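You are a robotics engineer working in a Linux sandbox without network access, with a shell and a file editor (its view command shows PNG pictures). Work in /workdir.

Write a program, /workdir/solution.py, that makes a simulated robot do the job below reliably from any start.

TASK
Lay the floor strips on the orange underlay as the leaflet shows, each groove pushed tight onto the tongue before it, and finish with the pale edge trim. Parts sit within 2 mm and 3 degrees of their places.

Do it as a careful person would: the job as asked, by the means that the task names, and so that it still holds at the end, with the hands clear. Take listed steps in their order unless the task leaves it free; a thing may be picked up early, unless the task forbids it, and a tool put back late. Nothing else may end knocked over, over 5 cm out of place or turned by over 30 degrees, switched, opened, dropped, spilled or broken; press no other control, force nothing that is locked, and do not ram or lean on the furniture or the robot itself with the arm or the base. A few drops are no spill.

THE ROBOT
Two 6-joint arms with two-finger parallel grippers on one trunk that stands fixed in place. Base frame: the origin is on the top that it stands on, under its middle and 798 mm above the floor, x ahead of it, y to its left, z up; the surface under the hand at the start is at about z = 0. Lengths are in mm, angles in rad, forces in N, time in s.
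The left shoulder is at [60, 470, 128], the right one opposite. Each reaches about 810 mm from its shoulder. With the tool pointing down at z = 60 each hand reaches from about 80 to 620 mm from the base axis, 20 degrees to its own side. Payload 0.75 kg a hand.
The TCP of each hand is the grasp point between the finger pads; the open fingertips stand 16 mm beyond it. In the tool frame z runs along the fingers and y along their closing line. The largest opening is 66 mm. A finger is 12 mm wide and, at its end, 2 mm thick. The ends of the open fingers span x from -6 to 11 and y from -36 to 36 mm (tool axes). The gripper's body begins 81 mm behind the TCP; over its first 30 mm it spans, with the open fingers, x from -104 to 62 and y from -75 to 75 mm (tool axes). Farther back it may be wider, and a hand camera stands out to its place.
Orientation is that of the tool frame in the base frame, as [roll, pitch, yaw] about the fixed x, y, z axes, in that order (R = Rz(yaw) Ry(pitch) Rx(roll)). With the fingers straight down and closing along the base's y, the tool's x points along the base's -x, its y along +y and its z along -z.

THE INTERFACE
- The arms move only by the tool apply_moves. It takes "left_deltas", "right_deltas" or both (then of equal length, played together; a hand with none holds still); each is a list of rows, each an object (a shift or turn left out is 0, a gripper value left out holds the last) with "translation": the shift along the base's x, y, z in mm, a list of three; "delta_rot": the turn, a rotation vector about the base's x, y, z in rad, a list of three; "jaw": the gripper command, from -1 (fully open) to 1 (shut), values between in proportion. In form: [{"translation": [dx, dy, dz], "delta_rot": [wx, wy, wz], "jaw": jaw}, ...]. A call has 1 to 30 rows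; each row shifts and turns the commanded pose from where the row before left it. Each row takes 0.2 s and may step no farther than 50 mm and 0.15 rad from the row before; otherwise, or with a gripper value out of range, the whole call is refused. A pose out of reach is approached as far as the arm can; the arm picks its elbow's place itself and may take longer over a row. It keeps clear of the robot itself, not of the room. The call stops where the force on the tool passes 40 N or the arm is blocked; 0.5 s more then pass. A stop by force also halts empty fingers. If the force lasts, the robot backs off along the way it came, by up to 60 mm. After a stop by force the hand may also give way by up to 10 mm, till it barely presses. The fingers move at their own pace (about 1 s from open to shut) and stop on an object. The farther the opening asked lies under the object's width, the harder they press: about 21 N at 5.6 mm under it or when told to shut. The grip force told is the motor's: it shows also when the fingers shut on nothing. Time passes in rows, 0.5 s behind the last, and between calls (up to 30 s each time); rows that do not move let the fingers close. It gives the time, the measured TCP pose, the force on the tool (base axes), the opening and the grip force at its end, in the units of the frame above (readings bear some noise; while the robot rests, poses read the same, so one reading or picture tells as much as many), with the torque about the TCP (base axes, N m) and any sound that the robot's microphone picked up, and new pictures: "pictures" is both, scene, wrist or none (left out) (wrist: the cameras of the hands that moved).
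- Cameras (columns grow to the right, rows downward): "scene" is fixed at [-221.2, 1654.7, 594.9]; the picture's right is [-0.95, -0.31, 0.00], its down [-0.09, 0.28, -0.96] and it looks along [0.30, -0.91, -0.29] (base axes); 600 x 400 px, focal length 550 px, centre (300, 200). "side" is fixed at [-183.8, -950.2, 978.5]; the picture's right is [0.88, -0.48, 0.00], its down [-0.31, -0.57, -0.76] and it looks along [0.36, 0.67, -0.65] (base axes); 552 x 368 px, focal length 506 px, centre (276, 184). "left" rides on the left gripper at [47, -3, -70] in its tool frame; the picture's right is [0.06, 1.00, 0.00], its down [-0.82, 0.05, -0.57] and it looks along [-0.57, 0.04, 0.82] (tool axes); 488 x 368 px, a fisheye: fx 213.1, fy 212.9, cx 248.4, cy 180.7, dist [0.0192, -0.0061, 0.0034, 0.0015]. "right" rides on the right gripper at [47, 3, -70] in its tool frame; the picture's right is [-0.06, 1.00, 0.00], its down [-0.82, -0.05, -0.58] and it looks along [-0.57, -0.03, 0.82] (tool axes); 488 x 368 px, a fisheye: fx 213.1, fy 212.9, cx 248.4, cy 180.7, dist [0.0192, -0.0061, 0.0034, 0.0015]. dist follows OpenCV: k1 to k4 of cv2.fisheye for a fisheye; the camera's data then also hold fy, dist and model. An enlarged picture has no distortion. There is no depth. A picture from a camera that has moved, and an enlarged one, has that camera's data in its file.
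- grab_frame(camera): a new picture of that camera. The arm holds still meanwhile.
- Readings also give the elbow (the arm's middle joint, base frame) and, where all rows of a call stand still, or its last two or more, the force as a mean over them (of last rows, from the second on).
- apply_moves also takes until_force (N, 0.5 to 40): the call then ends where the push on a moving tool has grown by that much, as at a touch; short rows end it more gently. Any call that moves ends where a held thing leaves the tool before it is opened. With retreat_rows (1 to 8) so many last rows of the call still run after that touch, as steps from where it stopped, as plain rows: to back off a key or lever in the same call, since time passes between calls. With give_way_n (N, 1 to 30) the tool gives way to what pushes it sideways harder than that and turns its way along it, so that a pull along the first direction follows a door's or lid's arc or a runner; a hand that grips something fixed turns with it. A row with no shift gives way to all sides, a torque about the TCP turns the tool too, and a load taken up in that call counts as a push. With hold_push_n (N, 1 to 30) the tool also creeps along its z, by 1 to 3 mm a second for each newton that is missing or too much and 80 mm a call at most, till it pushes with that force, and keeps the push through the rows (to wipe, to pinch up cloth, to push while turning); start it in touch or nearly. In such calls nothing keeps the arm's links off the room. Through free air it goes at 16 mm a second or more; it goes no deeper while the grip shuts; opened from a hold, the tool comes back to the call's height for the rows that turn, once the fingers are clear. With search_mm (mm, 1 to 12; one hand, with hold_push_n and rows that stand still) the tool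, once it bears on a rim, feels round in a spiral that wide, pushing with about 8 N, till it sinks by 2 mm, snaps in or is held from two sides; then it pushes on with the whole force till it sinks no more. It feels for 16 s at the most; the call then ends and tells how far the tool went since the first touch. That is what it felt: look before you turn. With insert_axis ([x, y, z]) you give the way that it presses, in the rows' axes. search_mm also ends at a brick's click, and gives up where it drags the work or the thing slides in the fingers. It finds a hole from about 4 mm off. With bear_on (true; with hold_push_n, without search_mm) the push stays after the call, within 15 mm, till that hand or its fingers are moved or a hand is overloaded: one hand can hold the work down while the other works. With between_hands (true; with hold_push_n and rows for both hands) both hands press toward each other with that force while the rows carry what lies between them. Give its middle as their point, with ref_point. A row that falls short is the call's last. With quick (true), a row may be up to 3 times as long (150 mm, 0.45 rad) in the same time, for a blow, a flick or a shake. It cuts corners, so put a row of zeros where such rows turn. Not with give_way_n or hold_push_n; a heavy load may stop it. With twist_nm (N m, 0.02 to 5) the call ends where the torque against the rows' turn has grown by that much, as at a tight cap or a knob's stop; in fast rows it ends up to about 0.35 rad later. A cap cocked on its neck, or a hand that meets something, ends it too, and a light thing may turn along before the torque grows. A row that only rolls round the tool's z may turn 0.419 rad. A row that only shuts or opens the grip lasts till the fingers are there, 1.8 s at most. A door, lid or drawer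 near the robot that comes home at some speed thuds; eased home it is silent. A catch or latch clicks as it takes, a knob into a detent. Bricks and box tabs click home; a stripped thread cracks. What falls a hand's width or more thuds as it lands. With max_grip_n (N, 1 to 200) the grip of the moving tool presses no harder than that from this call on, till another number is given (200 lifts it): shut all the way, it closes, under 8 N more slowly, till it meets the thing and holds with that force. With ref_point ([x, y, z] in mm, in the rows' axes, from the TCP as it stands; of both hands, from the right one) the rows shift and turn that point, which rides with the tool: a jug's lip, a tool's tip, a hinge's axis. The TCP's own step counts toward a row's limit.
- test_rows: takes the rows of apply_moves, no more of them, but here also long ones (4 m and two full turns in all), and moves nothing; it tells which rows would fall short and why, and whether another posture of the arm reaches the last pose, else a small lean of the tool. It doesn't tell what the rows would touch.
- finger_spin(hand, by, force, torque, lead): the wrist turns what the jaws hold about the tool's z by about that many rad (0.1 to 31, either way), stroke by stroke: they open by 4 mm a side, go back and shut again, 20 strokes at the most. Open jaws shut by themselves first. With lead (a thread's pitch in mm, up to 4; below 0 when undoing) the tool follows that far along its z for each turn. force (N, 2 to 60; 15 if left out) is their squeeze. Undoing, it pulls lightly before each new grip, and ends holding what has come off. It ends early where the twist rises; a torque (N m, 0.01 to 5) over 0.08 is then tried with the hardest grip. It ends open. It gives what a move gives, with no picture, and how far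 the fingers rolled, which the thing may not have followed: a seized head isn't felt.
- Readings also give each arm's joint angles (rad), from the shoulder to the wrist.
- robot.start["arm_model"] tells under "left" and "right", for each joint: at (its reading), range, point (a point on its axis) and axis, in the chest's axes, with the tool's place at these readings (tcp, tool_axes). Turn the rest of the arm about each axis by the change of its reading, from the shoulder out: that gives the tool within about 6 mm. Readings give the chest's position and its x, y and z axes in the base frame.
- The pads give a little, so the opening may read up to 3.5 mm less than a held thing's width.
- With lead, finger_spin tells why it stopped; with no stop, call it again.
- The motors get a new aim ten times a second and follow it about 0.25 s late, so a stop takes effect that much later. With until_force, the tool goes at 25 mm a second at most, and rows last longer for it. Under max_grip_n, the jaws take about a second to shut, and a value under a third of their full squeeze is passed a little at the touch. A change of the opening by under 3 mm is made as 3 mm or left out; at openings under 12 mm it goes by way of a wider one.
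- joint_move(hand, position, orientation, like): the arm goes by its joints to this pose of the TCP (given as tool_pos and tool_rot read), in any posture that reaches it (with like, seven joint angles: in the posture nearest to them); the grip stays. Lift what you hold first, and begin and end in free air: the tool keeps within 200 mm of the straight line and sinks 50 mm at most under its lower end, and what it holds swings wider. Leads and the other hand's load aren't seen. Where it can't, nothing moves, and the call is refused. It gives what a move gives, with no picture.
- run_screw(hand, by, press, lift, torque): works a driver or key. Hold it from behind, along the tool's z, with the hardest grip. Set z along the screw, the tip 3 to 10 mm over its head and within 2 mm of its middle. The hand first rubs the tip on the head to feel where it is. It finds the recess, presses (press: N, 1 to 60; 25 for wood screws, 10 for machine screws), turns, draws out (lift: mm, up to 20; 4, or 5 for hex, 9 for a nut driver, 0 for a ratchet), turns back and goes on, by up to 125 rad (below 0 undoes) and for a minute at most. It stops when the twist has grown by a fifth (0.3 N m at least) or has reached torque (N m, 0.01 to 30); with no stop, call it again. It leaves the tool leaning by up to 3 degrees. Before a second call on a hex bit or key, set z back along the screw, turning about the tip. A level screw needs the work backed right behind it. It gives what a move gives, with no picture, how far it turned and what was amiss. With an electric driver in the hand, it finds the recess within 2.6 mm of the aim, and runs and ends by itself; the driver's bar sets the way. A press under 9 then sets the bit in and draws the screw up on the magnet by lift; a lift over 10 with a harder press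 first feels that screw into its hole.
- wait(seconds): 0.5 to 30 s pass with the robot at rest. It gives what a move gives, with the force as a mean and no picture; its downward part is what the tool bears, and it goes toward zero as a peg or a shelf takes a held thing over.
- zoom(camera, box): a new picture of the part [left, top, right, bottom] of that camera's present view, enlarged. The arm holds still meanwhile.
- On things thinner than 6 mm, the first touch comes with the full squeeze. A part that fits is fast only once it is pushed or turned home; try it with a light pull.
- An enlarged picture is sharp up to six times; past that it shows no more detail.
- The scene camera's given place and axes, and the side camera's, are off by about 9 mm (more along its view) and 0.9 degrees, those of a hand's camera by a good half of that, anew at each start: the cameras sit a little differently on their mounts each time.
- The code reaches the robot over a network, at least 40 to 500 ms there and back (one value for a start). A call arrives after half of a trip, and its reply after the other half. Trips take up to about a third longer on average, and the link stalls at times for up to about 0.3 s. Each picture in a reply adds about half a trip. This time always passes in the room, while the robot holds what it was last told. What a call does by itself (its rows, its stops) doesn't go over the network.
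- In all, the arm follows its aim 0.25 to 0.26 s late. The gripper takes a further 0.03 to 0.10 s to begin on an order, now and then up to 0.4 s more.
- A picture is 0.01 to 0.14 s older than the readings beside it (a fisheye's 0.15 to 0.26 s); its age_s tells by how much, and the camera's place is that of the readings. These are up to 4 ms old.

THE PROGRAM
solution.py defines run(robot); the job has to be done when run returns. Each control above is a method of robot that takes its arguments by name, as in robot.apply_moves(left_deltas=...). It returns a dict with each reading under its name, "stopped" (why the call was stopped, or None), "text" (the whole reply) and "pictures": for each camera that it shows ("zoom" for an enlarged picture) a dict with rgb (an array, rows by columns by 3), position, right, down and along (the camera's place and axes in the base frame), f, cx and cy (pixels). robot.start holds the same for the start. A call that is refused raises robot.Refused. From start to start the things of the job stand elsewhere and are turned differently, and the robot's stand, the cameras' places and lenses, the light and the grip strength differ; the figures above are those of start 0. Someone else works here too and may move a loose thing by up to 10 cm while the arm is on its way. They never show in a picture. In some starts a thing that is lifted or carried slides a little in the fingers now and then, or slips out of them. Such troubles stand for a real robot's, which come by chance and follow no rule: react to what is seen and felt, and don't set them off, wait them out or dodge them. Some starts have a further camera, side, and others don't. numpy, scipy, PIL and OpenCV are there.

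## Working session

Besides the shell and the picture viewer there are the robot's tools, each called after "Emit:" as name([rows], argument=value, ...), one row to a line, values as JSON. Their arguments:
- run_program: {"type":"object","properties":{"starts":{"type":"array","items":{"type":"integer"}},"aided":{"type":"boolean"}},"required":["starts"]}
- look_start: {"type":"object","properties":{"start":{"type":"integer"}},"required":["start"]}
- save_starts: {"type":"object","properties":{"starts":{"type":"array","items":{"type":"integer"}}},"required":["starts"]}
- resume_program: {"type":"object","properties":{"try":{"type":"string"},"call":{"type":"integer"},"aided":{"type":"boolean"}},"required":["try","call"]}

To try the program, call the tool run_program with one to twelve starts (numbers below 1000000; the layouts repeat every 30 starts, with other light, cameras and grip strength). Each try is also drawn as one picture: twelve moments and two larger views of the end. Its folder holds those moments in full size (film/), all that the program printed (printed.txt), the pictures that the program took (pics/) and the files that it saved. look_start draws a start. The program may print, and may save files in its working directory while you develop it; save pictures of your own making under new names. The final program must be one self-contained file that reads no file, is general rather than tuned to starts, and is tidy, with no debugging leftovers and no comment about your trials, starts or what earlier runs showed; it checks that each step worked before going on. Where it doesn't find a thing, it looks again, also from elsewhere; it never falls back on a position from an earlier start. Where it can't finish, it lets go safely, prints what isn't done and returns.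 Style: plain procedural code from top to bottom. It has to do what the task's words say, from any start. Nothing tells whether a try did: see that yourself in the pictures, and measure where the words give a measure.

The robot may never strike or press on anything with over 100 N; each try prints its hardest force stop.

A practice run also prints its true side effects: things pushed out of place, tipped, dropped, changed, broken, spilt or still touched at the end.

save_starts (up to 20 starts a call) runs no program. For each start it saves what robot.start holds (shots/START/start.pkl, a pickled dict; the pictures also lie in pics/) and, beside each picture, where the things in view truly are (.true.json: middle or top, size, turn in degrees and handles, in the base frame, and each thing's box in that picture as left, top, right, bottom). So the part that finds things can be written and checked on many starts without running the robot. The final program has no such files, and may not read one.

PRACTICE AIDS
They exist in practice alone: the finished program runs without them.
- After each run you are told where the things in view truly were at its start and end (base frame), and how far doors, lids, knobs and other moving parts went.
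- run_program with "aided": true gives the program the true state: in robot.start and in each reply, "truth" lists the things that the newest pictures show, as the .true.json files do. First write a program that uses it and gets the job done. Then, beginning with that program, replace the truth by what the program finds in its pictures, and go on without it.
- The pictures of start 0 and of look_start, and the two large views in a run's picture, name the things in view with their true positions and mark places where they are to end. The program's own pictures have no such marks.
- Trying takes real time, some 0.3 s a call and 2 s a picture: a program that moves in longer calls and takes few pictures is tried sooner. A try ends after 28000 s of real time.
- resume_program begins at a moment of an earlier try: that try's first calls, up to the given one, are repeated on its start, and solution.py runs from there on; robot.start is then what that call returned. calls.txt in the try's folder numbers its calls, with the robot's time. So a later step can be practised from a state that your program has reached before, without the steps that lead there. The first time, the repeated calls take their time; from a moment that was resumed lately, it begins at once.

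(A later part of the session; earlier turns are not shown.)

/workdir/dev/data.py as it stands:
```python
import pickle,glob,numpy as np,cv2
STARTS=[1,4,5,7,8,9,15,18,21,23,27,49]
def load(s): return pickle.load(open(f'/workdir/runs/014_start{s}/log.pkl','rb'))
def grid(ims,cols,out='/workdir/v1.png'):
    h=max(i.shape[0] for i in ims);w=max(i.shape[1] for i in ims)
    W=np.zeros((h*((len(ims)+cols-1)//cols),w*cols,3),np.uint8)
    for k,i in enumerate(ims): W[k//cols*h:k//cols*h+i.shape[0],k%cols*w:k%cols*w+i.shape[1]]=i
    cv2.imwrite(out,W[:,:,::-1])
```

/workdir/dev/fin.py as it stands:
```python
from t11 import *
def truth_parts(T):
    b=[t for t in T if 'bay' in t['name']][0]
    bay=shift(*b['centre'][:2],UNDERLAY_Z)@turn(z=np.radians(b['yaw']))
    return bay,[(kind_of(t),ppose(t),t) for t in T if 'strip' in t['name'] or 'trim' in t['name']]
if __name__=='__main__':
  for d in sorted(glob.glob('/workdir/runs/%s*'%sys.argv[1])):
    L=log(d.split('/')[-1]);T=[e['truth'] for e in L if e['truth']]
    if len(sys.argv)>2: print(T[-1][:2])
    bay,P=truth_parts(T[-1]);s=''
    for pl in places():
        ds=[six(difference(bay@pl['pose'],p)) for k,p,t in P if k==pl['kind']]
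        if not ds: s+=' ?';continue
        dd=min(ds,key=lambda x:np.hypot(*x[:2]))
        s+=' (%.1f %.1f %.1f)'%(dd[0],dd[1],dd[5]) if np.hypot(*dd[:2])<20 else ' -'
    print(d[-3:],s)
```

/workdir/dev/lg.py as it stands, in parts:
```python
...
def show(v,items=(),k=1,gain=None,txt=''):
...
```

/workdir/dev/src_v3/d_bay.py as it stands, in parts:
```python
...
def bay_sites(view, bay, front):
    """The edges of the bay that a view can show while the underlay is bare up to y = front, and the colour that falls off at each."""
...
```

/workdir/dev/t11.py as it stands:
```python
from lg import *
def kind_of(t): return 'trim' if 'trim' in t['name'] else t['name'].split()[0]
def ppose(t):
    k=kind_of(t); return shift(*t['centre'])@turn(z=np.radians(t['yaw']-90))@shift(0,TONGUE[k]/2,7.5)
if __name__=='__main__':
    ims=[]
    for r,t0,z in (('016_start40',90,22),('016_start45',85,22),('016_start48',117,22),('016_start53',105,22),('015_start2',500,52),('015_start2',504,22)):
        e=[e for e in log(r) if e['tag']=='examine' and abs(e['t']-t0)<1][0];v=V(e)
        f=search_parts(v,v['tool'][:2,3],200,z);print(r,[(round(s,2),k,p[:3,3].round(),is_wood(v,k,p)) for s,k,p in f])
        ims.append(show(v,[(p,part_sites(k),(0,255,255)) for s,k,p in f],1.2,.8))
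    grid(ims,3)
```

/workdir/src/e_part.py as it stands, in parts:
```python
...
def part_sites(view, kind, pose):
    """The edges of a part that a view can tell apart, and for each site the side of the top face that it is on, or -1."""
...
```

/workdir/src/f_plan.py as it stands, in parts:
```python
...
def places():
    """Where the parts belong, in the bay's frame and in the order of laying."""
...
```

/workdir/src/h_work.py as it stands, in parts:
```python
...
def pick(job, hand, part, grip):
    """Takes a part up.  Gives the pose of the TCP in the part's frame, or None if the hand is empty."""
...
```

```bash
cd /workdir/runs; awk '{t=substr($1,2)+0} t>=535 && t<=572' 023_start193/out.txt | grep -v "\. fit" | cut -c1-170; echo; awk '{t=substr($1,2)+0} t>=364 && t<=390' 023_start203/out.txt | grep -v "\. fit" | cut -c1-170
```

```text
t538       . bay [ 1.5 -0.8 -0.6] True
t538   hover left {short [-105.0 -65.5 15.0 y0]} [-0.7 -2.5 0.9 y180] [-99.0 -83.5 17.5 y0] -> [-2.5 -3.1 2.0 y180] #382 v63 cpu0
t539       . l f [261.6  73.8  69.5] err [-0.4 -1.2  0.2] [-0.1  0.2  0.1] F [ 1.4 -0.   2.8] op 48.6
t541       . l f [261.6  73.8  51.5] err [-0.1 -0.1  2.8] [-0.2  0.1  0.1] F [ 0.9  0.8 11.2] op 48.6
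t542       . l T [261.6  77.8  51.5] err [ 1.5 -0.   3. ] [-0.  -0.3  0.2] F [7.5 3.  1.6] op 48.6
t543       . l T [261.6  79.8  51.5] err [ 1.5 -0.2  3. ] [-0.  -0.3  0.3] F [7.9 2.9 0.9] op 48.6
t543       . l T [261.6  81.8  51.5] err [ 1.9 -0.3  3.2] [ 0.  -0.3  0.3] F [7.4 3.3 1.8] op 48.6
t544       . l T [261.6  83.8  51.5] err [ 2.8 -0.2  3.2] [-0.  -0.6  0.3] F [9.3 3.9 1.4] op 48.6
t545       . l T [261.6  85.8  51.5] err [ 4.6 -0.3  3.5] [-0.2 -1.1  0.2] F [13.4  5.  -1.2] op 48.6
t546       . l T [261.6  84.8  46.5] err [ 3.5 -0.2  7.7] [-0.3 -1.3  0.2] F [ 3.9  1.2 19.5] op 48.6
t546   insert left {short [-105.0 -65.5 15.0 y0]} [-2.5 -3.1 2.0 y180] -> False #390 v63 cpu0
t549       . bay [-0.7  0.8  0.3] True
t549   hover left {short [-105.0 -65.5 15.0 y0]} [-2.5 -3.1 2.0 y180] [-99.0 -83.5 17.5 y0] -> [-2.6 -3.1 2.2 y180] #393 v64 cpu0
t550       . l f [261.9  74.3  69.7] err [ 1.   0.  -0.7] [0.  0.  0.1] F [ 1.5 -0.   2.4] op 48.6
t552       . l f [261.9  74.3  51.7] err [-0.9 -0.3  2.4] [0.1 0.  0. ] F [-0.2 -0.6  9.2] op 48.6
t553       . l T [261.9  78.3  51.7] err [ 1.8 -0.2  2.6] [-0.1 -0.4  0.1] F [7.  3.6 1. ] op 48.6
t554       . l T [261.8  80.3  51.7] err [ 2.2 -0.4  2.5] [-0.2 -0.4 -0. ] F [7.3 1.8 1.9] op 48.6
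t554       . l T [261.8  82.3  51.7] err [ 1.7 -0.1  2.7] [-0.2 -0.4 -0. ] F [7.5 2.7 0.9] op 48.6
t555       . l T [261.8  84.3  51.7] err [ 3.2 -0.2  2.8] [-0.2 -0.5 -0. ] F [8.7 3.8 0.6] op 48.6
t556       . l T [261.8  86.3  51.7] err [ 4.9 -0.3  2.9] [-0.4 -0.9  0.1] F [12.7  4.5 -0.5] op 48.6
t557       . l T [261.8  85.3  46.7] err [ 4.  -0.8  7.1] [-0.4 -1.   0.1] F [ 2.3  0.6 13.6] op 48.6
t557   insert left {short [-105.0 -65.5 15.0 y0]} [-2.6 -3.1 2.2 y180] -> False #401 v64 cpu0
t560       . bay [0.2 0.3 0. ] True
t560   hover left {short [-105.0 -65.5 15.0 y0]} [-2.6 -3.1 2.2 y180] [-99.0 -83.5 17.5 y0] -> [-2.5 -2.9 2.8 y180] #404 v65 cpu0
t562       . l f [262.4  74.   70.3] err [ 0.4 -0.1 -1.1] [0.1 0.1 0.2] F [1.9 0.3 1.8] op 48.6
t563       . l f [262.4  74.   52.3] err [-0.2 -0.3  1.6] [-0.1 -0.2 -0. ] F [ 0.1  1.6 13.6] op 48.6
t564       . l T [262.4  78.   52.3] err [ 3.  -0.5  1.8] [-0.1 -0.5 -0. ] F [6.1 2.7 0.2] op 48.6
t565       . l T [262.3  80.   52.3] err [ 2.8 -0.3  1.8] [-0.1 -0.4  0.1] F [7.7 3.1 1.7] op 48.6
t566       . l T [262.3  82.   52.3] err [ 2.9 -0.5  1.9] [ 0.  -0.3  0.1] F [7.5 2.5 1. ] op 48.6
t566       . l T [262.3  84.   52.3] err [ 2.8 -0.5  2. ] [ 0.  -0.3  0.1] F [8.4 4.  0.8] op 48.6
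t567       . l T [262.3  86.   52.3] err [ 4.6 -0.6  2.1] [-0.1 -0.7  0.1] F [11.6  4.4 -0.3] op 48.6
t568       . l T [262.3  88.   52.3] err [ 6.2 -0.6  2.4] [-0.3 -1.1  0.2] F [16.1  5.6 -2. ] op 48.6
t569       . l T [262.3  87.   47.3] err [ 5.3 -0.5  6.6] [-0.3 -1.2  0.2] F [ 3.7  1.5 14.1] op 48.6
t569   insert left {short [-105.0 -65.5 15.0 y0]} [-2.5 -2.9 2.8 y180] -> False #413 v65 cpu0
t572       . bay [-2.   0.4 -0.1] True
t572    hover left {short [-105.0 -65.5 15.0 y0]} [-2.5 -2.9 2.8 y180] [-80.0 -90.0 15.0 y0] -> [-3.1 -1.7 5.6 y180] #416 v66 cpu0

t368       . bay [-0.6 -0.3 -0.2] True
t368   hover right {long [0.0 24.5 15.0 y0]} [-0.5 -2.5 -0.2 y180] [6.0 6.5 20.0 y0] -> [-2.5 -1.6 -4.4 y180] #236 v42 cpu0
t370       . r f [380.1 -32.1  65.6] err [ 0.2 -1.7 -0.7] [ 0.1 -0.2  0.1] F [-2.  -2.3  2. ] op 47.1
t371       . r f [380.1 -32.1  47.6] err [-0.7 -0.2  0.8] [ 0.1  0.2 -0.1] F [-3.4 -2.9  9.4] op 47.1
t372       . r T [384.1 -31.5  47.6] err [ 0.3 -0.   0.7] [-0.1 -0.1 -0.1] F [ 8.1  7.9 -0.9] op 47.1
t373       . r T [386.1 -31.1  47.6] err [ 0.6 -0.8  0.9] [-0.1 -0.2 -0.2] F [9.7 7.7 0.5] op 47.1
t374       . r T [388.  -30.8  47.6] err [ 2.7 -1.6  0.9] [-0.1 -0.3 -0. ] F [11.2  8.8  0.2] op 47.1
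t375       . r T [390.  -30.5  47.6] err [ 4.7 -2.1  0.9] [-0.3 -0.6 -0. ] F [13.   9.3  0.3] op 47.1
t376       . r T [389.  -30.7  40.1] err [ 3.6 -2.7  7.9] [ 0.4 -0.2  0.1] F [ 3.4  2.7 17. ] op 47.1
t376   insert right {long [0.0 24.5 15.0 y0]} [-2.5 -1.6 -4.4 y180] -> False #243 v42 cpu0
t379       . bay [-0.4 -0.5  0.1] True
t379   hover right {long [0.0 24.5 15.0 y0]} [-2.5 -1.6 -4.4 y180] [6.0 6.5 20.0 y0] -> [-3.7 -1.5 -4.8 y180] #246 v43 cpu0
t382       . r f [381.7 -31.4  65.2] err [ 0.5 -1.  -1.1] [0.  0.1 0.2] F [-1.3 -2.1  2.9] op 47.1
t383       . r f [381.7 -31.4  47.2] err [0.7 0.3 1.2] [ 0.   0.1 -0.1] F [1.3 2.3 7.4] op 47.1
t384       . r T [385.7 -30.8  47.2] err [ 0.9 -0.8  1.3] [-0.1 -0.1 -0.1] F [9.3 7.5 0.5] op 47.1
t385       . r T [387.6 -30.5  47.2] err [ 2.1 -0.9  1.4] [-0.1 -0.2 -0. ] F [7.3 3.7 2.2] op 47.1
t386       . r T [389.6 -30.2  47.2] err [ 3.9 -1.1  1.4] [-0.1 -0.3 -0. ] F [12.6  9.9  1. ] op 47.1
t387       . r T [391.6 -29.9  47.2] err [ 5.9 -1.9  1.4] [-0.2 -0.5  0.2] F [15.3  9.9  1.7] op 47.1
t388       . r T [390.6 -30.   39.7] err [ 5.  -2.7  8.5] [ 0.2 -0.4  0.4] F [ 5.4  3.8 19.2] op 46.7
t388   insert right {long [0.0 24.5 15.0 y0]} [-3.7 -1.5 -4.8 y180] -> False #253 v43 cpu0
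```

```bash
cd /workdir/runs; awk '{t=substr($1,2)+0} t>=795 && t<=900' 023_start192/out.txt | grep -v "\. fit" | cut -c1-190 | head -70
```

```text
t802       . r f [ 283.1 -423.    98. ] err [1.4 0.3 1. ] [-0.2  0.4  0.1] F [ 0.4  4.5 -0.2] op 62.0
t804       . r f [ 283.1 -423.    54.9] err [1.1 0.2 0.8] [ 0.1  0.1 -0.1] F [-0.4  0.2  3.9] op 62.0
t806       . r f [ 285.7 -421.5   35.4] err [-0.2  0.3 -0.5] [-0.  -0.3 -0.1] F [-0.1 -0.3  1.7] op 62.0
t807       . r T [ 285.8 -421.3   32.4] err [0.5 0.3 0.4] [-0.1 -0.2 -0.1] F [0.3 0.9 3.8] op 62.0
t808       . r T [ 285.8 -421.2   30.4] err [-0.2 -0.2 -0.2] [-0.1 -0.2 -0.1] F [-0.5  0.6  3.5] op 62.0
t809       . r T [ 285.9 -421.    28.4] err [-0.1 -0.3 -0.1] [-0.1 -0.3 -0. ] F [0.6 0.5 3.9] op 62.0
t810       . r T [ 285.9 -420.9   26.4] err [-0.  -0.7  0.6] [-0.1 -0.2 -0.2] F [ 1.9 -0.   9.1] op 62.0
t811       . r T [ 286.  -420.7   24.4] err [ 0.1 -0.6  2.4] [-0.2 -0.1 -0.6] F [ 2.9 -3.  24.2] op 62.3
t812    STOP stopped in row 1 (right hand): the force on the tool passed its limit at 42 N (the readings are from after the stop); the commanded pose is now the measured one [] [283.4 -417.5
t812  pick right {long [282.4 -418.9 26.1 y38] s1.00} [0.0 -2.5 2.0 y-0] -> [0.1 -2.5 0.4 y-0] #464 v90 cpu0
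t824       . bay [-0.  0.  0.] False
t824   hover right {long [0.0 -65.5 15.0 y0]} [0.1 -2.5 0.4 y-0] [6.0 -83.5 20.0 y0] -> [0.1 -2.5 0.4 y-0] #469 v91 cpu1
t827       . r f [268.2  20.7  70.4] err [1.1 0.4 0.5] [0.1 0.  0. ] F [-2.9  1.   2.7] op 50.4
t829       . r f [268.2  20.7  52.4] err [ 0.6  0.4 -0.5] [ 0.1  0.  -0. ] F [-1.8  0.5  2. ] op 50.4
t830       . r T [268.2  24.7  52.4] err [ 0.9  0.5 -1. ] [ 0.   0.3 -0.1] F [ 9.9 -3.9 -0.9] op 50.4
t831       . r T [268.1  26.7  52.4] err [ 0.6  0.5 -1.6] [ 0.   0.3 -0.1] F [ 9.3 -4.2 -0.4] op 50.4
t832       . r T [268.1  28.7  52.4] err [ 1.1  0.3 -1. ] [ 0.   0.3 -0.1] F [ 9.9 -4.3 -0.7] op 50.4
t833       . r T [268.1  30.7  52.4] err [ 0.8  0.7 -0.8] [ 0.   0.2 -0. ] F [10.9 -3.8 -0.5] op 50.4
t834       . r T [268.1  32.7  52.4] err [ 0.2  0.2 -1.3] [ 0.   0.2 -0. ] F [10.9 -4.5 -0.1] op 50.4
t835       . r T [268.1  34.7  52.4] err [ 0.6  0.4 -1.2] [ 0.   0.3 -0.1] F [10.  -3.7 -0.5] op 50.4
t836       . r T [268.1  36.7  52.4] err [ 1.2  0.4 -1.8] [-0.1  0.3 -0. ] F [11.  -4.1 -1.1] op 50.4
t838       . r T [268.1  38.7  52.4] err [ 1.4  0.4 -1.8] [ 0.   0.3 -0.1] F [ 9.6 -4.2 -0.9] op 50.4
t838       . r T [268.1  40.7  52.4] err [ 0.9  1.3 -2. ] [-0.   0.2 -0. ] F [10.7 -4.9 -0.6] op 50.4
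t838   insert right {long [0.0 -65.5 15.0 y0]} [0.1 -2.5 0.4 y-0] -> False #480 v91 cpu0
t841       . bay [-0.  0.  0.] False
t841   hover right {long [0.0 -65.5 15.0 y0]} [0.1 -2.5 0.4 y-0] [6.0 -83.5 20.0 y0] -> [0.1 -2.5 0.4 y-0] #483 v92 cpu1
t844       . r f [268.2  20.7  70.4] err [-2.2  0.6  0.1] [-0.1  0.   0. ] F [-1.6 -0.1  2.7] op 50.4
t846       . r f [268.2  20.7  70.4] err [-0.6 -0.4 -1.7] [-0.1  0.1  0. ] F [-10.4   4.5  -0.3] op 50.4
t847       . r f [268.2  20.7  52.4] err [-0.8 -0.1  0.8] [ 0.  -0.1 -0. ] F [-2.   0.4  2.2] op 50.4
t848       . r T [268.2  24.7  52.4] err [-0.7 -0.7  0.9] [ 0.1 -0.2 -0. ] F [ 9.1 -4.1 -0.6] op 50.4
t849       . r T [268.1  26.7  52.4] err [-0.2 -0.3  1.9] [ 0.1 -0.2 -0. ] F [10.3 -4.5 -1.1] op 50.4
t850       . r T [268.1  28.7  52.4] err [-0.   0.2  1.5] [ 0.1 -0.2  0. ] F [ 9.8 -3.7 -1.4] op 50.4
t851       . r T [268.1  30.7  52.4] err [0.5 0.8 0.6] [ 0.1 -0.2  0. ] F [ 9.8 -4.  -1. ] op 50.4
t852       . r T [268.1  32.7  52.4] err [ 0.  -0.3  0.7] [ 0.1 -0.2  0. ] F [10.8 -3.5 -0.9] op 50.4
t854       . r T [268.1  34.7  52.4] err [ 0.9 -0.6  0.4] [ 0.1 -0.2  0. ] F [ 9.9 -4.2 -0.7] op 50.4
t855       . r T [268.1  36.7  52.4] err [ 0.4 -0.2 -0.3] [ 0.1 -0.2  0. ] F [10.5 -4.8 -0.3] op 50.4
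t856       . r T [268.1  38.7  52.4] err [ 0.1 -0.9 -0.2] [ 0.1 -0.1  0. ] F [10.1 -4.4 -1. ] op 50.4
t857       . r T [268.1  40.7  52.4] err [-0.4 -1.   0.6] [ 0.1 -0.2  0. ] F [10.8 -3.7 -1.2] op 50.4
t857   insert right {long [0.0 -65.5 15.0 y0]} [0.1 -2.5 0.4 y-0] -> False #495 v92 cpu0
t860       . bay [-0.  0.  0.] False
t860   hover right {long [0.0 -65.5 15.0 y0]} [0.1 -2.5 0.4 y-0] [6.0 -83.5 20.0 y0] -> [0.1 -2.5 0.4 y-0] #498 v93 cpu1
t862       . r f [268.2  20.7  70.4] err [ 0.7 -0.4 -1.4] [-0.1  0.2  0. ] F [-2.7  1.5  1.6] op 50.4
t864       . r f [268.2  20.7  52.4] err [ 0.7 -0.1  0.8] [-0.1  0.1  0. ] F [-2.3  1.5  2.7] op 50.4
t865       . r T [268.2  24.7  52.4] err [ 0.4 -1.2  0.4] [-0.1 -0.   0. ] F [ 9.9 -3.2 -0.8] op 50.4
t866       . r T [268.1  26.7  52.4] err [ 0.  -0.3  0.5] [0. 0. 0.] F [10.  -4.1 -0.9] op 50.4
t867       . r T [268.1  28.7  52.4] err [ 0.7 -0.3  0.1] [0. 0. 0.] F [10.  -4.3 -1.3] op 50.4
t868       . r T [268.1  30.7  52.4] err [-0.2 -0.3  0.1] [-0.  0.  0.] F [ 9.3 -3.7 -1. ] op 50.4
t869       . r T [268.1  32.7  52.4] err [0.2 0.2 0.6] [-0.   0.1  0. ] F [ 9.7 -3.8 -1.3] op 50.4
t870       . r T [268.1  34.7  52.4] err [-0.2  0.3  0.3] [-0.   0.1  0. ] F [10.6 -4.2 -1.8] op 50.4
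t871       . r T [268.1  36.7  52.4] err [-0.5  0.6  0.7] [-0.   0.1  0. ] F [10.6 -4.8 -1.5] op 50.4
t872       . r T [268.1  38.7  52.4] err [0.2 0.4 1.1] [-0.   0.   0.1] F [10.4 -4.4 -1.9] op 50.4
t874       . r T [268.1  40.7  52.4] err [ 0.3 -0.   0.6] [-0.   0.1  0. ] F [10.6 -5.4 -0.9] op 50.4
t874   insert right {long [0.0 -65.5 15.0 y0]} [0.1 -2.5 0.4 y-0] -> False #509 v93 cpu0
t877       . bay [-0.  0.  0.] False
t877    hover right {long [0.0 -65.5 15.0 y0]} [0.1 -2.5 0.4 y-0] [40.0 -90.0 15.0 y0] -> [6.3 -0.2 -1.3 y0] #512 v94 cpu1
t880       . r f [264.2 -19.4  57.7] err [ 0.7 -0.   0.1] [-0.1  0.2 -0. ] F [-1.4  0.1  2.2] op 50.4
t881       . r T [264.2 -19.4  44.2] err [0.1 0.3 4.1] [-0.  -0.2 -0.1] F [ 1.4  0.6 15.8] op 50.4
t884       . r f [268.3 -19.8  78.6] err [-1.5 -0.7  1.4] [-0.1  0.   0. ] F [-0.  -0.1 -2.7] op 58.3
t884   rest right {long [0.0 -65.5 15.0 y0]} [0.1 -2.5 0.4 y-0] [40.0 -90.0 15.0 y0] -> [264.7 -13.3 47.0 y-89] #516 v94 cpu1
t884  bring right {long [282.4 -418.9 26.1 y38] s1.00} {long [0.0 -65.5 15.0 y0]} [0.1 -2.5 0.4 y-0] None -> False #516 v94 cpu4
t884  plan {long [264.7 -13.3 47.0 y-89] s1.00} {long [0.0 -65.5 15.0 y0]} -> (left [-0.0 -2.5 2.0 y180] None) #516 v94 cpu0
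t886       . r f [267.6 -18.3  98. ] err [-0.2 -0.2  0.7] [-0.1  0.   0. ] F [ 1.  -0.8 -4.4] op 58.3
t891       . l f [262.2 -13.3  98. ] err [ 0.5 -1.6 -1.7] [-0.2  0.1  0.5] F [-9.9 -3.3 -1.5] op 61.6
t893       . l f [262.2 -13.3  76. ] err [ 0.9 -1.2  0.4] [-0.2  0.2 -0. ] F [1.3 0.2 1.9] op 61.6
t893  pick left {long [264.7 -13.3 47.0 y-89] s1.00} [-0.0 -2.5 2.0 y180] -> None #521 v95 cpu0
```

```bash
cd /workdir/runs; ls 023_start192; sed -n 463,471p 023_start192/calls.txt | cut -c1-260; awk '{t=substr($1,2)+0} t>=800 && t<=826' 023_start192/out.txt | grep "fit" | cut -c1-190; cat ../dev/lg.py | head -50
```

```text
calls.txt
film
film.png
log.pk
out.txt
pics
printed.txt
solution.py
463 811.3 s apply_moves
464 812.5 s apply_moves
465 814.5 s apply_moves
466 815.5 s joint_move
467 822.5 s apply_moves
468 824.0 s apply_moves
469 824.4 s grab_frame
470 827.0 s apply_moves
471 828.9 s apply_moves
t804       . fit [ 1.5 -1.2  0.4  0.1  0.  -0. ] s0.65 m31.2 True
t824       . fit [ 0.6 -2.8  1.7 -0.4 -0.  -0. ] s0.35 m12.0 False
t824       . fit [ 2.8 -4.5  0.4 -0.1  0.9 -0.5] s0.31 m4.7 False
t824       . fit [-0.4 -1.4 -0.6 -0.5  3.8 -1.3] s0.32 m4.2 False
t824       . fit [ 2.2 -4.1  1.9 -0.4 -8.   0. ] s0.39 m2.3 False
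t824       . fit [ 0.1 -1.2 -0.7 -0.3  1.1 -5.9] s0.25 m-0.7 False
t824       . fit [ 3.3 -1.   9.7  0.1  0.2 -0.8] s0.30 m-2.5 False
t824       . fit [-0.  -0.5 -5.2  0.2 -1.6  0. ] s0.31 m1.4 False
t824       . fit [-1.5 -2.9  3.   0.1  0.6  0.3] s0.30 m8.3 False
t824       . fit [  1.4   0.1   1.3 -18.1   0.   -0.1] s0.40 m11.6 False
import sys,time,pickle,glob; sys.path.insert(0,'/workdir/dev')
from data import grid
for f in sorted(glob.glob('/workdir/src/[a-h]_*.py')): exec(open(f).read())
np.set_printoptions(precision=2,suppress=True,linewidth=200)
def six(d): return np.array(d)*[1,1,1,57.3,57.3,57.3]
def log(run):
    import os
    d=glob.glob(f'/workdir/runs/{run}')[0]
    if os.path.exists(d+'/log.pkl'): return pickle.load(open(d+'/log.pkl','rb'))
    L=[];f=open(d+'/log.pk','rb')
    while True:
        try: L.append(pickle.load(f))
        except EOFError: return L
def V(e):
    v=dict(e['view']);v['picture']=dict(v['picture'],rgb=cv2.imdecode(v['picture']['rgb'],1));v['clear']=cv2.imdecode(v['clear'],0)
    v['image']=cv2.GaussianBlur(v['picture']['rgb'].astype(np.float32),(0,0),.7);return v
def show(v,items=(),k=1,gain=None,txt=''):
    im=v['picture']['rgb'].copy()
    if gain: im=np.clip(255*(im/255.)**gain,0,255).astype(np.uint8)
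    im[v['clear']==0]=im[v['clear']==0]*.7+[0,0,50]
    if k!=1: im=cv2.resize(im,None,fx=k,fy=k,interpolation=cv2.INTER_CUBIC)
    for pose,sites,col in items:
        for q in project(v,carry(pose,sites[:,:3])): cv2.circle(im,(int((q[0]+.5)*k*16),int((q[1]+.5)*k*16)),20,col,-1,cv2.LINE_AA,4)
    cv2.putText(im,txt,(4,14),0,.5,(255,255,255));return im
```

```bash
cd /workdir/dev; cat > v1.py <<'EOF'
from fin import *
L=log(sys.argv[1]);ims=[]
for i in map(int,sys.argv[2:]):
    e=L[i];v=V(e);items=[]
    if e['bay'] is not None: items.append((e['bay'],bay_sites(v,e['bay'],places()[min(e['laid'],10)]['front'])[0],(0,255,0)))
    if e['fits']:
        f=max(e['fits'],key=lambda f:f['merit']);items.append((f['pose'],part_sites(v,f['kind'],f['pose'])[0],(0,255,255)))
    ims.append(show(v,items,1.3,.8,'%d %s t%d'%(i,e['tag'],e['t'])));print(i,np.round(v['q'],2),v['tool'][:3,3],[(t['name'][:5],t['centre'],t['yaw'],t['tilt']) for t in e['truth'] or [] if np.hypot(*(v['tool'][:2,3]-t['centre'][:2]))<60])
grid(ims,2)
EOF
python3 -W ignore v1.py 023_start192 90 91 93 95; grep -n "def grid" -A8 data.py
```

```text
90 [ 0.13 -0.27  2.49  0.1   0.93  2.51] [ 284.23 -422.81   55.66] [('long ', [272.0, -425.0, 15.0], 128.0, 7)]
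91 [ 1.15  0.68  0.99  0.    1.53 -0.46] [268.92  20.35  97.05] []
93 [ 1.16  0.68  0.99  0.    1.53 -0.46] [267.29  20.76  94.19] []
95 [-1.17  0.66  1.08 -0.03  1.4   0.38] [263.1  -14.48  76.42] []
4:def grid(ims,cols,out='/workdir/v1.png'):
5-    h=max(i.shape[0] for i in ims);w=max(i.shape[1] for i in ims)
6-    W=np.zeros((h*((len(ims)+cols-1)//cols),w*cols,3),np.uint8)
7-    for k,i in enumerate(ims): W[k//cols*h:k//cols*h+i.shape[0],k%cols*w:k%cols*w+i.shape[1]]=i
8-    cv2.imwrite(out,W[:,:,::-1])
```

View /workdir/v1.png

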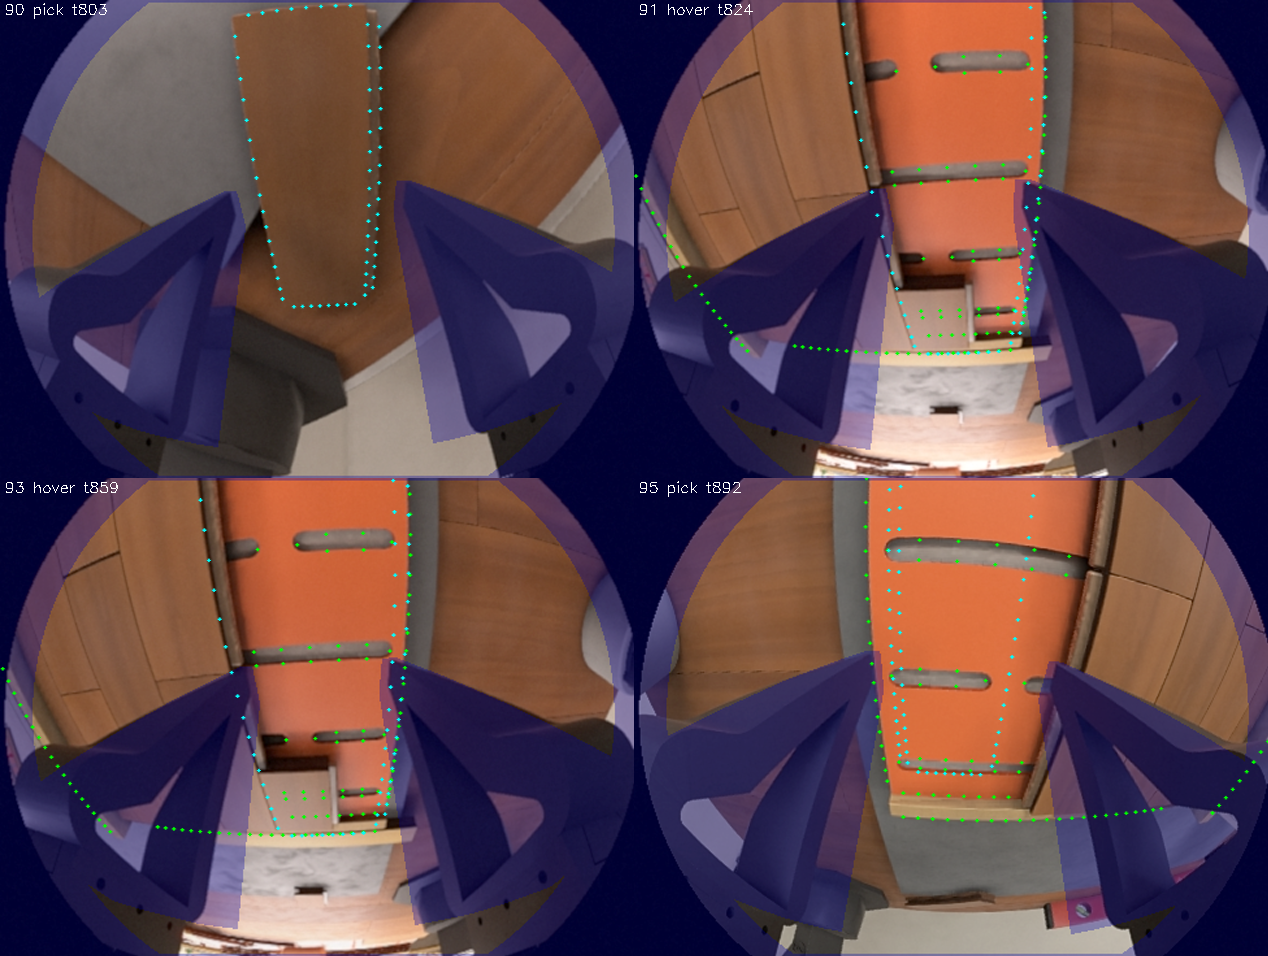

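```bash
cd /workdir/dev; cat > i1.py <<'EOF'
import re,glob,sys,numpy as np
num=r'-?\d+\.?\d*'
rows=[];forces=[]
for d in sorted(sum([glob.glob('/workdir/runs/%s*'%a) for a in sys.argv[1:]],[])):
    T=[]
    for l in open(d+'/out.txt'):
        if ' . r ' in l or ' . l ' in l:
            v=[float(x) for x in re.findall(num,l.split(' . ')[1])];T.append((' T ' in l,v))
        elif re.search(r'^t\d+ +insert',l):
            g=[float(x) for x in re.findall(num,l.split('}')[1].split('->')[0])]
            if T and T[-1][0]:
                v=T[-1][1];zt=v[2]+v[5]
                down=len(T)>1 and v[2]<T[-2][1][2]-1
                rows.append((d[-7:],l.split()[0],l.split()[3][1:],l.split()[4],'True' in l,down,round(zt-47-g[2],1),round(zt-48,1),g[2],v[11]))
            else: rows.append((d[-7:],l.split()[0],l.split()[3][1:],l.split()[4],'True' in l,False,np.nan,np.nan,g[2],0))
            T=[]
        elif re.search(r'^t\d+ +pick.*-> \[',l):
            if T: forces.append(T[-1][1][11])
            T=[]
        elif not ' . ' in l: T=[]
ok=np.array([r[6:9] for r in rows if r[4]]);print(len(ok),'ok; percentiles z part, z tip, grip z');print(np.percentile(ok,[0,2,10,50,90,98,100],axis=0).round(1))
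print('pick force',np.percentile(forces,[10,50,90,97,100]))
for r in rows:
    if not r[4]: print(*r)
EOF
python3 i1.py 021 022 023
```

```text
174 ok; percentiles z part, z tip, grip z
[[-0.6 -0.7 -2.7]
 [-0.5 -0.5 -2. ]
 [ 0.1  0.1 -1. ]
 [ 1.4  1.2  0.8]
 [ 2.8  3.8  3.8]
 [ 3.5  5.2  4.9]
 [ 3.8 11.3  9.3]]
pick force [ 2.2    8.9   14.88  19.802 23.2  ]
tart160 t190 long [-70.0 False True 4.6 0.9 -2.7 18.1
tart160 t205 long [-70.0 False True 4.6 1.3 -2.3 16.4
tart160 t218 long [-70.0 False True 5.7 1.9 -2.8 14.8
tart160 t444 short [-105.0 False True 4.1 1.5 -1.6 17.5
tart160 t459 short [-105.0 False True 4.1 1.5 -1.6 13.9
tart160 t472 short [-105.0 False True 4.4 1.8 -1.6 16.6
tart160 t1626 long [70.0 False True 4.3 1.1 -2.2 21.4
tart160 t1641 long [70.0 False True 4.0 1.0 -2.0 16.8
tart160 t3053 long [0.0 False True 0.7 0.5 0.8 6.7
tart160 t3119 long [0.0 False True 0.4 0.1 0.7 10.7
tart160 t3140 long [0.0 False True 0.6 0.0 0.4 14.9
tart160 t3159 long [0.0 False True 0.9 0.3 0.4 11.4
tart160 t3206 long [0.0 False False 5.6 4.8 0.2 -2.0
tart160 t3223 long [0.0 False False 5.4 4.5 0.1 -1.1
tart160 t3239 long [0.0 False False 4.3 3.4 0.1 -1.6
tart163 t827 long [70.0 False True 4.2 2.3 -0.9 24.6
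tart163 t1042 long [0.0 False True 4.1 0.2 -2.9 16.5
tart163 t1053 long [0.0 False True 4.7 0.5 -3.2 20.2
tart163 t1063 long [0.0 False True 4.5 0.7 -2.8 19.4
tart192 t838 long [0.0 False False 3.0 2.4 0.4 -0.6
tart192 t857 long [0.0 False False 5.6 5.0 0.4 -1.2
tart192 t874 long [0.0 False False 5.6 5.0 0.4 -0.9
tart193 t546 short [-105.0 False True 5.2 6.2 2.0 19.5
tart193 t557 short [-105.0 False True 4.6 5.8 2.2 13.6
tart193 t569 short [-105.0 False True 4.1 5.9 2.8 14.1
tart195 t257 short [-105.0 False True 5.4 2.4 -2.0 17.1
tart195 t273 short [-105.0 False True 5.3 2.3 -2.0 19.7
tart195 t284 short [-105.0 False True 5.2 2.2 -2.0 13.2
tart198 t838 short [105.0 False True 6.2 5.0 -0.2 12.3
tart198 t850 short [105.0 False True 6.0 4.8 -0.2 13.7
tart198 t864 short [105.0 False True 5.9 4.7 -0.2 12.8
tart199 t543 short [-105.0 False True 4.1 5.5 2.4 12.5
tart203 t376 long [0.0 False True 5.4 0.0 -4.4 17.0
tart203 t388 long [0.0 False True 6.0 0.2 -4.8 19.2
tart203 t399 long [0.0 False True 6.9 0.8 -5.1 18.9
tart203 t590 long [-70.0 False True 4.0 11.0 8.0 20.6
tart203 t805 long [0.0 False False 4.4 2.3 -1.1 -1.0
tart203 t822 long [0.0 False False 5.2 2.5 -1.7 -1.1
tart203 t837 long [0.0 False False 5.8 1.1 -3.7 -0.2
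tart203 t888 long [0.0 False False 3.4 5.7 3.3 -1.1
tart203 t904 long [0.0 False False 5.0 6.9 2.9 -1.5
tart203 t920 long [0.0 False False 4.9 7.2 3.3 -0.8
tart203 t961 long [0.0 False True -0.5 1.9 3.4 6.2
tart203 t978 long [0.0 False True -0.5 2.4 3.9 4.3
tart203 t995 long [0.0 False True 0.0 2.5 3.5 7.6
tart203 t1033 long [0.0 False False 7.1 13.3 7.2 -0.8
tart203 t1048 long [0.0 False False 7.3 13.4 7.1 -1.2
tart203 t1058 long [0.0 False False nan nan 7.6 0
tart203 t1087 long [0.0 False False nan nan 1.6 0
tart203 t1240 trim [0.0 False True 4.4 4.6 1.2 21.6
```

```bash
cd /workdir/runs; awk '{t=substr($1,2)+0} t>=735 && t<=1135' 023_start203/out.txt | grep -vE "\. fit|\. [rl] [fT]|tongue_side|upside" | cut -c1-170 | sed 's/ cpu.*//' | head -90
```

```text
t741   insert left {short [-105.0 -65.5 15.0 y0]} [1.7 -2.5 1.2 y-0] -> True #492 v77
t744  bring left {short [342.7 269.5 26.1 y89] s1.00} {short [-105.0 -65.5 15.0 y0]} [1.7 -2.5 1.2 y-0] None -> True #494 v77
t745  look_back left {short [476.2 75.5 47.0 y-171] s1.00} -> True #496 v78
t758   push {short [-105.0 -65.5 15.0 y0]} 0.00 14.72 1 -> None #506 v78
t766    widest_gap {short [-105.0 -65.5 15.0 y0]} -> (0.12 -20.00 { }) #509 v79
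t766       . bay [ 1.3  0.3 -0.6] True
t766   seam_gap {short [-105.0 -65.5 15.0 y0]} {short [476.6 72.3 45.6 y-171] s1.00} -> (0.12 -20.00) #509 v79
t766  push_home {short [-105.0 -65.5 15.0 y0]} {short [476.6 72.3 45.6 y-171] s1.00} -> 0.12 #509 v79
t766 lay {short [-105.0 -65.5 15.0 y0]} -> True #509 v79
t771  examine {long [303.8 -464.5 16.3 y-17] s0.53} -> True #513 v81
t771  plan {long [301.1 -459.1 23.3 y-17] s1.00} {long [0.0 -65.5 15.0 y0]} -> (right [34.7 -2.5 2.5 y180] None) #513 v81
t783  pick right {long [301.1 -459.1 23.3 y-17] s1.00} [34.7 -2.5 2.5 y180] -> [34.8 -2.5 -0.4 y180] #522 v82
t792       . bay [15.5  3.1 -1.9] True
t792   hover right {long [0.0 -65.5 15.0 y0]} [34.8 -2.5 -0.4 y180] [6.0 -83.5 20.0 y0] -> [35.0 -2.5 -1.1 y-180] #525 v83
t805   insert right {long [0.0 -65.5 15.0 y0]} [35.0 -2.5 -1.1 y-180] -> False #536 v83
t808       . bay [ 0. -0. -0.] False
t808   hover right {long [0.0 -65.5 15.0 y0]} [35.0 -2.5 -1.1 y-180] [6.0 -83.5 20.0 y0] -> [34.9 -2.7 -1.7 y180] #539 v84
t822   insert right {long [0.0 -65.5 15.0 y0]} [34.9 -2.7 -1.7 y180] -> False #551 v84
t824       . bay [ 0. -0. -0.] False
t824   hover right {long [0.0 -65.5 15.0 y0]} [34.9 -2.7 -1.7 y180] [6.0 -83.5 20.0 y0] -> [35.2 -3.7 -3.7 y180] #554 v85
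t837   insert right {long [0.0 -65.5 15.0 y0]} [35.2 -3.7 -3.7 y180] -> False #564 v85
t847       . bay [ 0. -0. -0.] False
t847    hover right {long [0.0 -65.5 15.0 y0]} [35.2 -3.7 -3.7 y180] [-40.0 30.0 30.0 y90] -> [35.2 -1.9 0.2 y-180] #568 v86
t854   rest right {long [0.0 -65.5 15.0 y0]} [35.2 -3.7 -3.7 y180] [-40.0 30.0 30.0 y90] -> [412.5 -54.4 62.0 y-83] #572 v86
t854  bring right {long [301.1 -459.1 23.3 y-17] s1.00} {long [0.0 -65.5 15.0 y0]} [34.8 -2.5 -0.4 y180] None -> False #572 v86
t854  plan {long [412.5 -54.4 62.0 y-83] s1.00} {long [0.0 -65.5 15.0 y0]} -> (left [-6.7 -2.5 2.2 y180] None) #572 v86
t870  pick left {long [412.5 -54.4 62.0 y-83] s1.00} [-6.7 -2.5 2.2 y180] -> [-6.9 -2.5 2.9 y180] #583 v87
t876       . bay [ 0. -0. -0.] False
t876   hover left {long [0.0 -65.5 15.0 y0]} [-6.9 -2.5 2.9 y180] [6.0 -83.5 20.0 y0] -> [-7.1 -2.9 3.3 y-180] #586 v88
t888   insert left {long [0.0 -65.5 15.0 y0]} [-7.1 -2.9 3.3 y-180] -> False #597 v88
t891       . bay [ 0. -0. -0.] False
t891   hover left {long [0.0 -65.5 15.0 y0]} [-7.1 -2.9 3.3 y-180] [6.0 -83.5 20.0 y0] -> [-6.8 -3.0 2.9 y-180] #600 v89
t904   insert left {long [0.0 -65.5 15.0 y0]} [-6.8 -3.0 2.9 y-180] -> False #611 v89
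t907       . bay [ 0. -0. -0.] False
t907   hover left {long [0.0 -65.5 15.0 y0]} [-6.8 -3.0 2.9 y-180] [6.0 -83.5 20.0 y0] -> [-7.3 -3.6 3.3 y180] #614 v90
t920   insert left {long [0.0 -65.5 15.0 y0]} [-7.3 -3.6 3.3 y180] -> False #626 v90
t926       . bay [ 0. -0. -0.] False
t926    hover left {long [0.0 -65.5 15.0 y0]} [-7.3 -3.6 3.3 y180] [-40.0 0.0 30.0 y90] -> [-7.4 -2.1 3.3 y-180] #629 v91
t932   rest left {long [0.0 -65.5 15.0 y0]} [-7.3 -3.6 3.3 y180] [-40.0 0.0 30.0 y90] -> [410.2 -26.2 62.0 y-83] #633 v91
t932  bring left {long [412.5 -54.4 62.0 y-83] s1.00} {long [0.0 -65.5 15.0 y0]} [-6.9 -2.5 2.9 y180] None -> False #633 v91
t932  plan {long [410.2 -26.2 62.0 y-83] s1.00} {long [0.0 -65.5 15.0 y0]} -> (left [-4.7 -2.5 2.5 y180] None) #633 v91
t942  pick left {long [410.2 -26.2 62.0 y-83] s1.00} [-4.7 -2.5 2.5 y180] -> [-2.6 -2.5 2.0 y180] #642 v92
t947       . bay [ 0. -0. -0.] False
t947   hover left {long [0.0 -65.5 15.0 y0]} [-2.6 -2.5 2.0 y180] [6.0 -83.5 20.0 y0] -> [-6.7 -2.2 3.4 y-180] #645 v93
t961   insert left {long [0.0 -65.5 15.0 y0]} [-6.7 -2.2 3.4 y-180] -> False #657 v93
t964       . bay [ 0. -0. -0.] False
t964   hover left {long [0.0 -65.5 15.0 y0]} [-6.7 -2.2 3.4 y-180] [6.0 -83.5 20.0 y0] -> [-6.8 -3.1 3.9 y-179] #660 v94
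t978   insert left {long [0.0 -65.5 15.0 y0]} [-6.8 -3.1 3.9 y-179] -> False #672 v94
t981       . bay [ 0. -0. -0.] False
t981   hover left {long [0.0 -65.5 15.0 y0]} [-6.8 -3.1 3.9 y-179] [6.0 -83.5 20.0 y0] -> [-7.5 -2.9 3.5 y-179] #675 v95
t995   insert left {long [0.0 -65.5 15.0 y0]} [-7.5 -2.9 3.5 y-179] -> False #687 v95
t1000       . bay [ 0. -0. -0.] False
t1000    hover left {long [0.0 -65.5 15.0 y0]} [-7.5 -2.9 3.5 y-179] [0.0 0.0 30.0 y90] -> [-6.3 -1.7 2.8 y-179] #690 v96
t1007   rest left {long [0.0 -65.5 15.0 y0]} [-7.5 -2.9 3.5 y-179] [0.0 0.0 30.0 y90] -> [370.0 -31.2 62.0 y-83] #694 v96
t1007  bring left {long [410.2 -26.2 62.0 y-83] s1.00} {long [0.0 -65.5 15.0 y0]} [-2.6 -2.5 2.0 y180] None -> False #694 v96
t1007  plan {long [370.0 -31.2 62.0 y-83] s1.00} {long [0.0 -65.5 15.0 y0]} -> (left [-2.4 -2.5 2.4 y180] None) #694 v96
t1015  pick left {long [370.0 -31.2 62.0 y-83] s1.00} [-2.4 -2.5 2.4 y180] -> [-2.5 -2.5 5.8 y180] #701 v97
t1020       . bay [ 0. -0. -0.] False
t1020   hover left {long [0.0 -65.5 15.0 y0]} [-2.5 -2.5 5.8 y180] [6.0 -83.5 20.0 y0] -> [-3.0 -2.5 7.2 y-180] #704 v98
t1033   insert left {long [0.0 -65.5 15.0 y0]} [-3.0 -2.5 7.2 y-180] -> False #715 v98
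t1036       . bay [ 0. -0. -0.] False
t1036   hover left {long [0.0 -65.5 15.0 y0]} [-3.0 -2.5 7.2 y-180] [6.0 -83.5 20.0 y0] -> [-3.3 -3.0 7.1 y-180] #718 v99
t1048   insert left {long [0.0 -65.5 15.0 y0]} [-3.3 -3.0 7.1 y-180] -> False #729 v99
t1051       . bay [-82.2   4.5  85.6] True
t1051   hover left {long [0.0 -65.5 15.0 y0]} [-3.3 -3.0 7.1 y-180] [6.0 -83.5 20.0 y0] -> [-4.5 -2.9 7.6 y-180] #732 v100
t1058   insert left {long [0.0 -65.5 15.0 y0]} [-4.5 -2.9 7.6 y-180] -> False #735 v100
t1062       . bay [ -2.  -68.  -83.7] True
t1062    hover left {long [0.0 -65.5 15.0 y0]} [-4.5 -2.9 7.6 y-180] [-80.0 0.0 30.0 y0] -> [-4.1 -1.9 6.3 y-180] #738 v101
t1073   rest left {long [0.0 -65.5 15.0 y0]} [-4.5 -2.9 7.6 y-180] [-80.0 0.0 30.0 y0] -> [410.7 41.1 62.0 y-171] #742 v101
t1073  bring left {long [370.0 -31.2 62.0 y-83] s1.00} {long [0.0 -65.5 15.0 y0]} [-2.5 -2.5 5.8 y180] None -> False #742 v101
t1073  plan {long [410.7 41.1 62.0 y-171] s1.00} {long [0.0 -65.5 15.0 y0]} -> (left [2.4 -2.5 2.4 y180] None) #742 v101
t1084  pick left {long [410.7 41.1 62.0 y-171] s1.00} [2.4 -2.5 2.4 y180] -> [2.6 -2.5 0.5 y180] #752 v102
t1087       . bay [-100.2   10.4   85.2] True
t1087   hover left {long [0.0 -65.5 15.0 y0]} [2.6 -2.5 0.5 y180] [6.0 -83.5 20.0 y0] -> [-0.1 -2.9 1.6 y-179] #755 v103
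t1087   insert left {long [0.0 -65.5 15.0 y0]} [-0.1 -2.9 1.6 y-179] -> False #755 v103
t1092       . bay [  -3.7 -101.4  -84.6] True
t1092   hover left {long [0.0 -65.5 15.0 y0]} [-0.1 -2.9 1.6 y-179] [6.0 -83.5 20.0 y0] -> [0.9 -1.9 0.1 y-179] #757 v104
t1105   insert left {long [0.0 -65.5 15.0 y0]} [0.9 -1.9 0.1 y-179] -> True #766 v104
t1108  bring left {long [410.7 41.1 62.0 y-171] s1.00} {long [0.0 -65.5 15.0 y0]} [2.6 -2.5 0.5 y180] None -> True #768 v104
t1109  look_back left {long [369.9 58.5 47.0 y-171] s1.00} -> True #770 v105
t1123   push {long [0.0 -65.5 15.0 y0]} 0.00 14.06 1 -> None #781 v105
t1126    widest_gap {long [0.0 -65.5 15.0 y0]} -> (0.21 -55.00 { }) #784 v106
t1126       . bay [-2.8  1.9 -0.4] True
t1126   seam_gap {long [0.0 -65.5 15.0 y0]} {long [373.7 55.1 46.9 y-171] s1.00} -> (0.21 -55.00) #784 v106
t1126  push_home {long [0.0 -65.5 15.0 y0]} {long [373.7 55.1 46.9 y-171] s1.00} -> 0.21 #784 v106
t1126 lay {long [0.0 -65.5 15.0 y0]} -> True #784 v106
t1131  examine {short [440.0 426.0 18.4 y-63] s0.73} -> True #787 v108
t1131  plan {short [441.1 426.9 23.0 y116] s1.00} {short [105.0 -65.5 15.0 y0]} -> (left [-0.0 -2.5 2.0 y180] None) #787 v108
```

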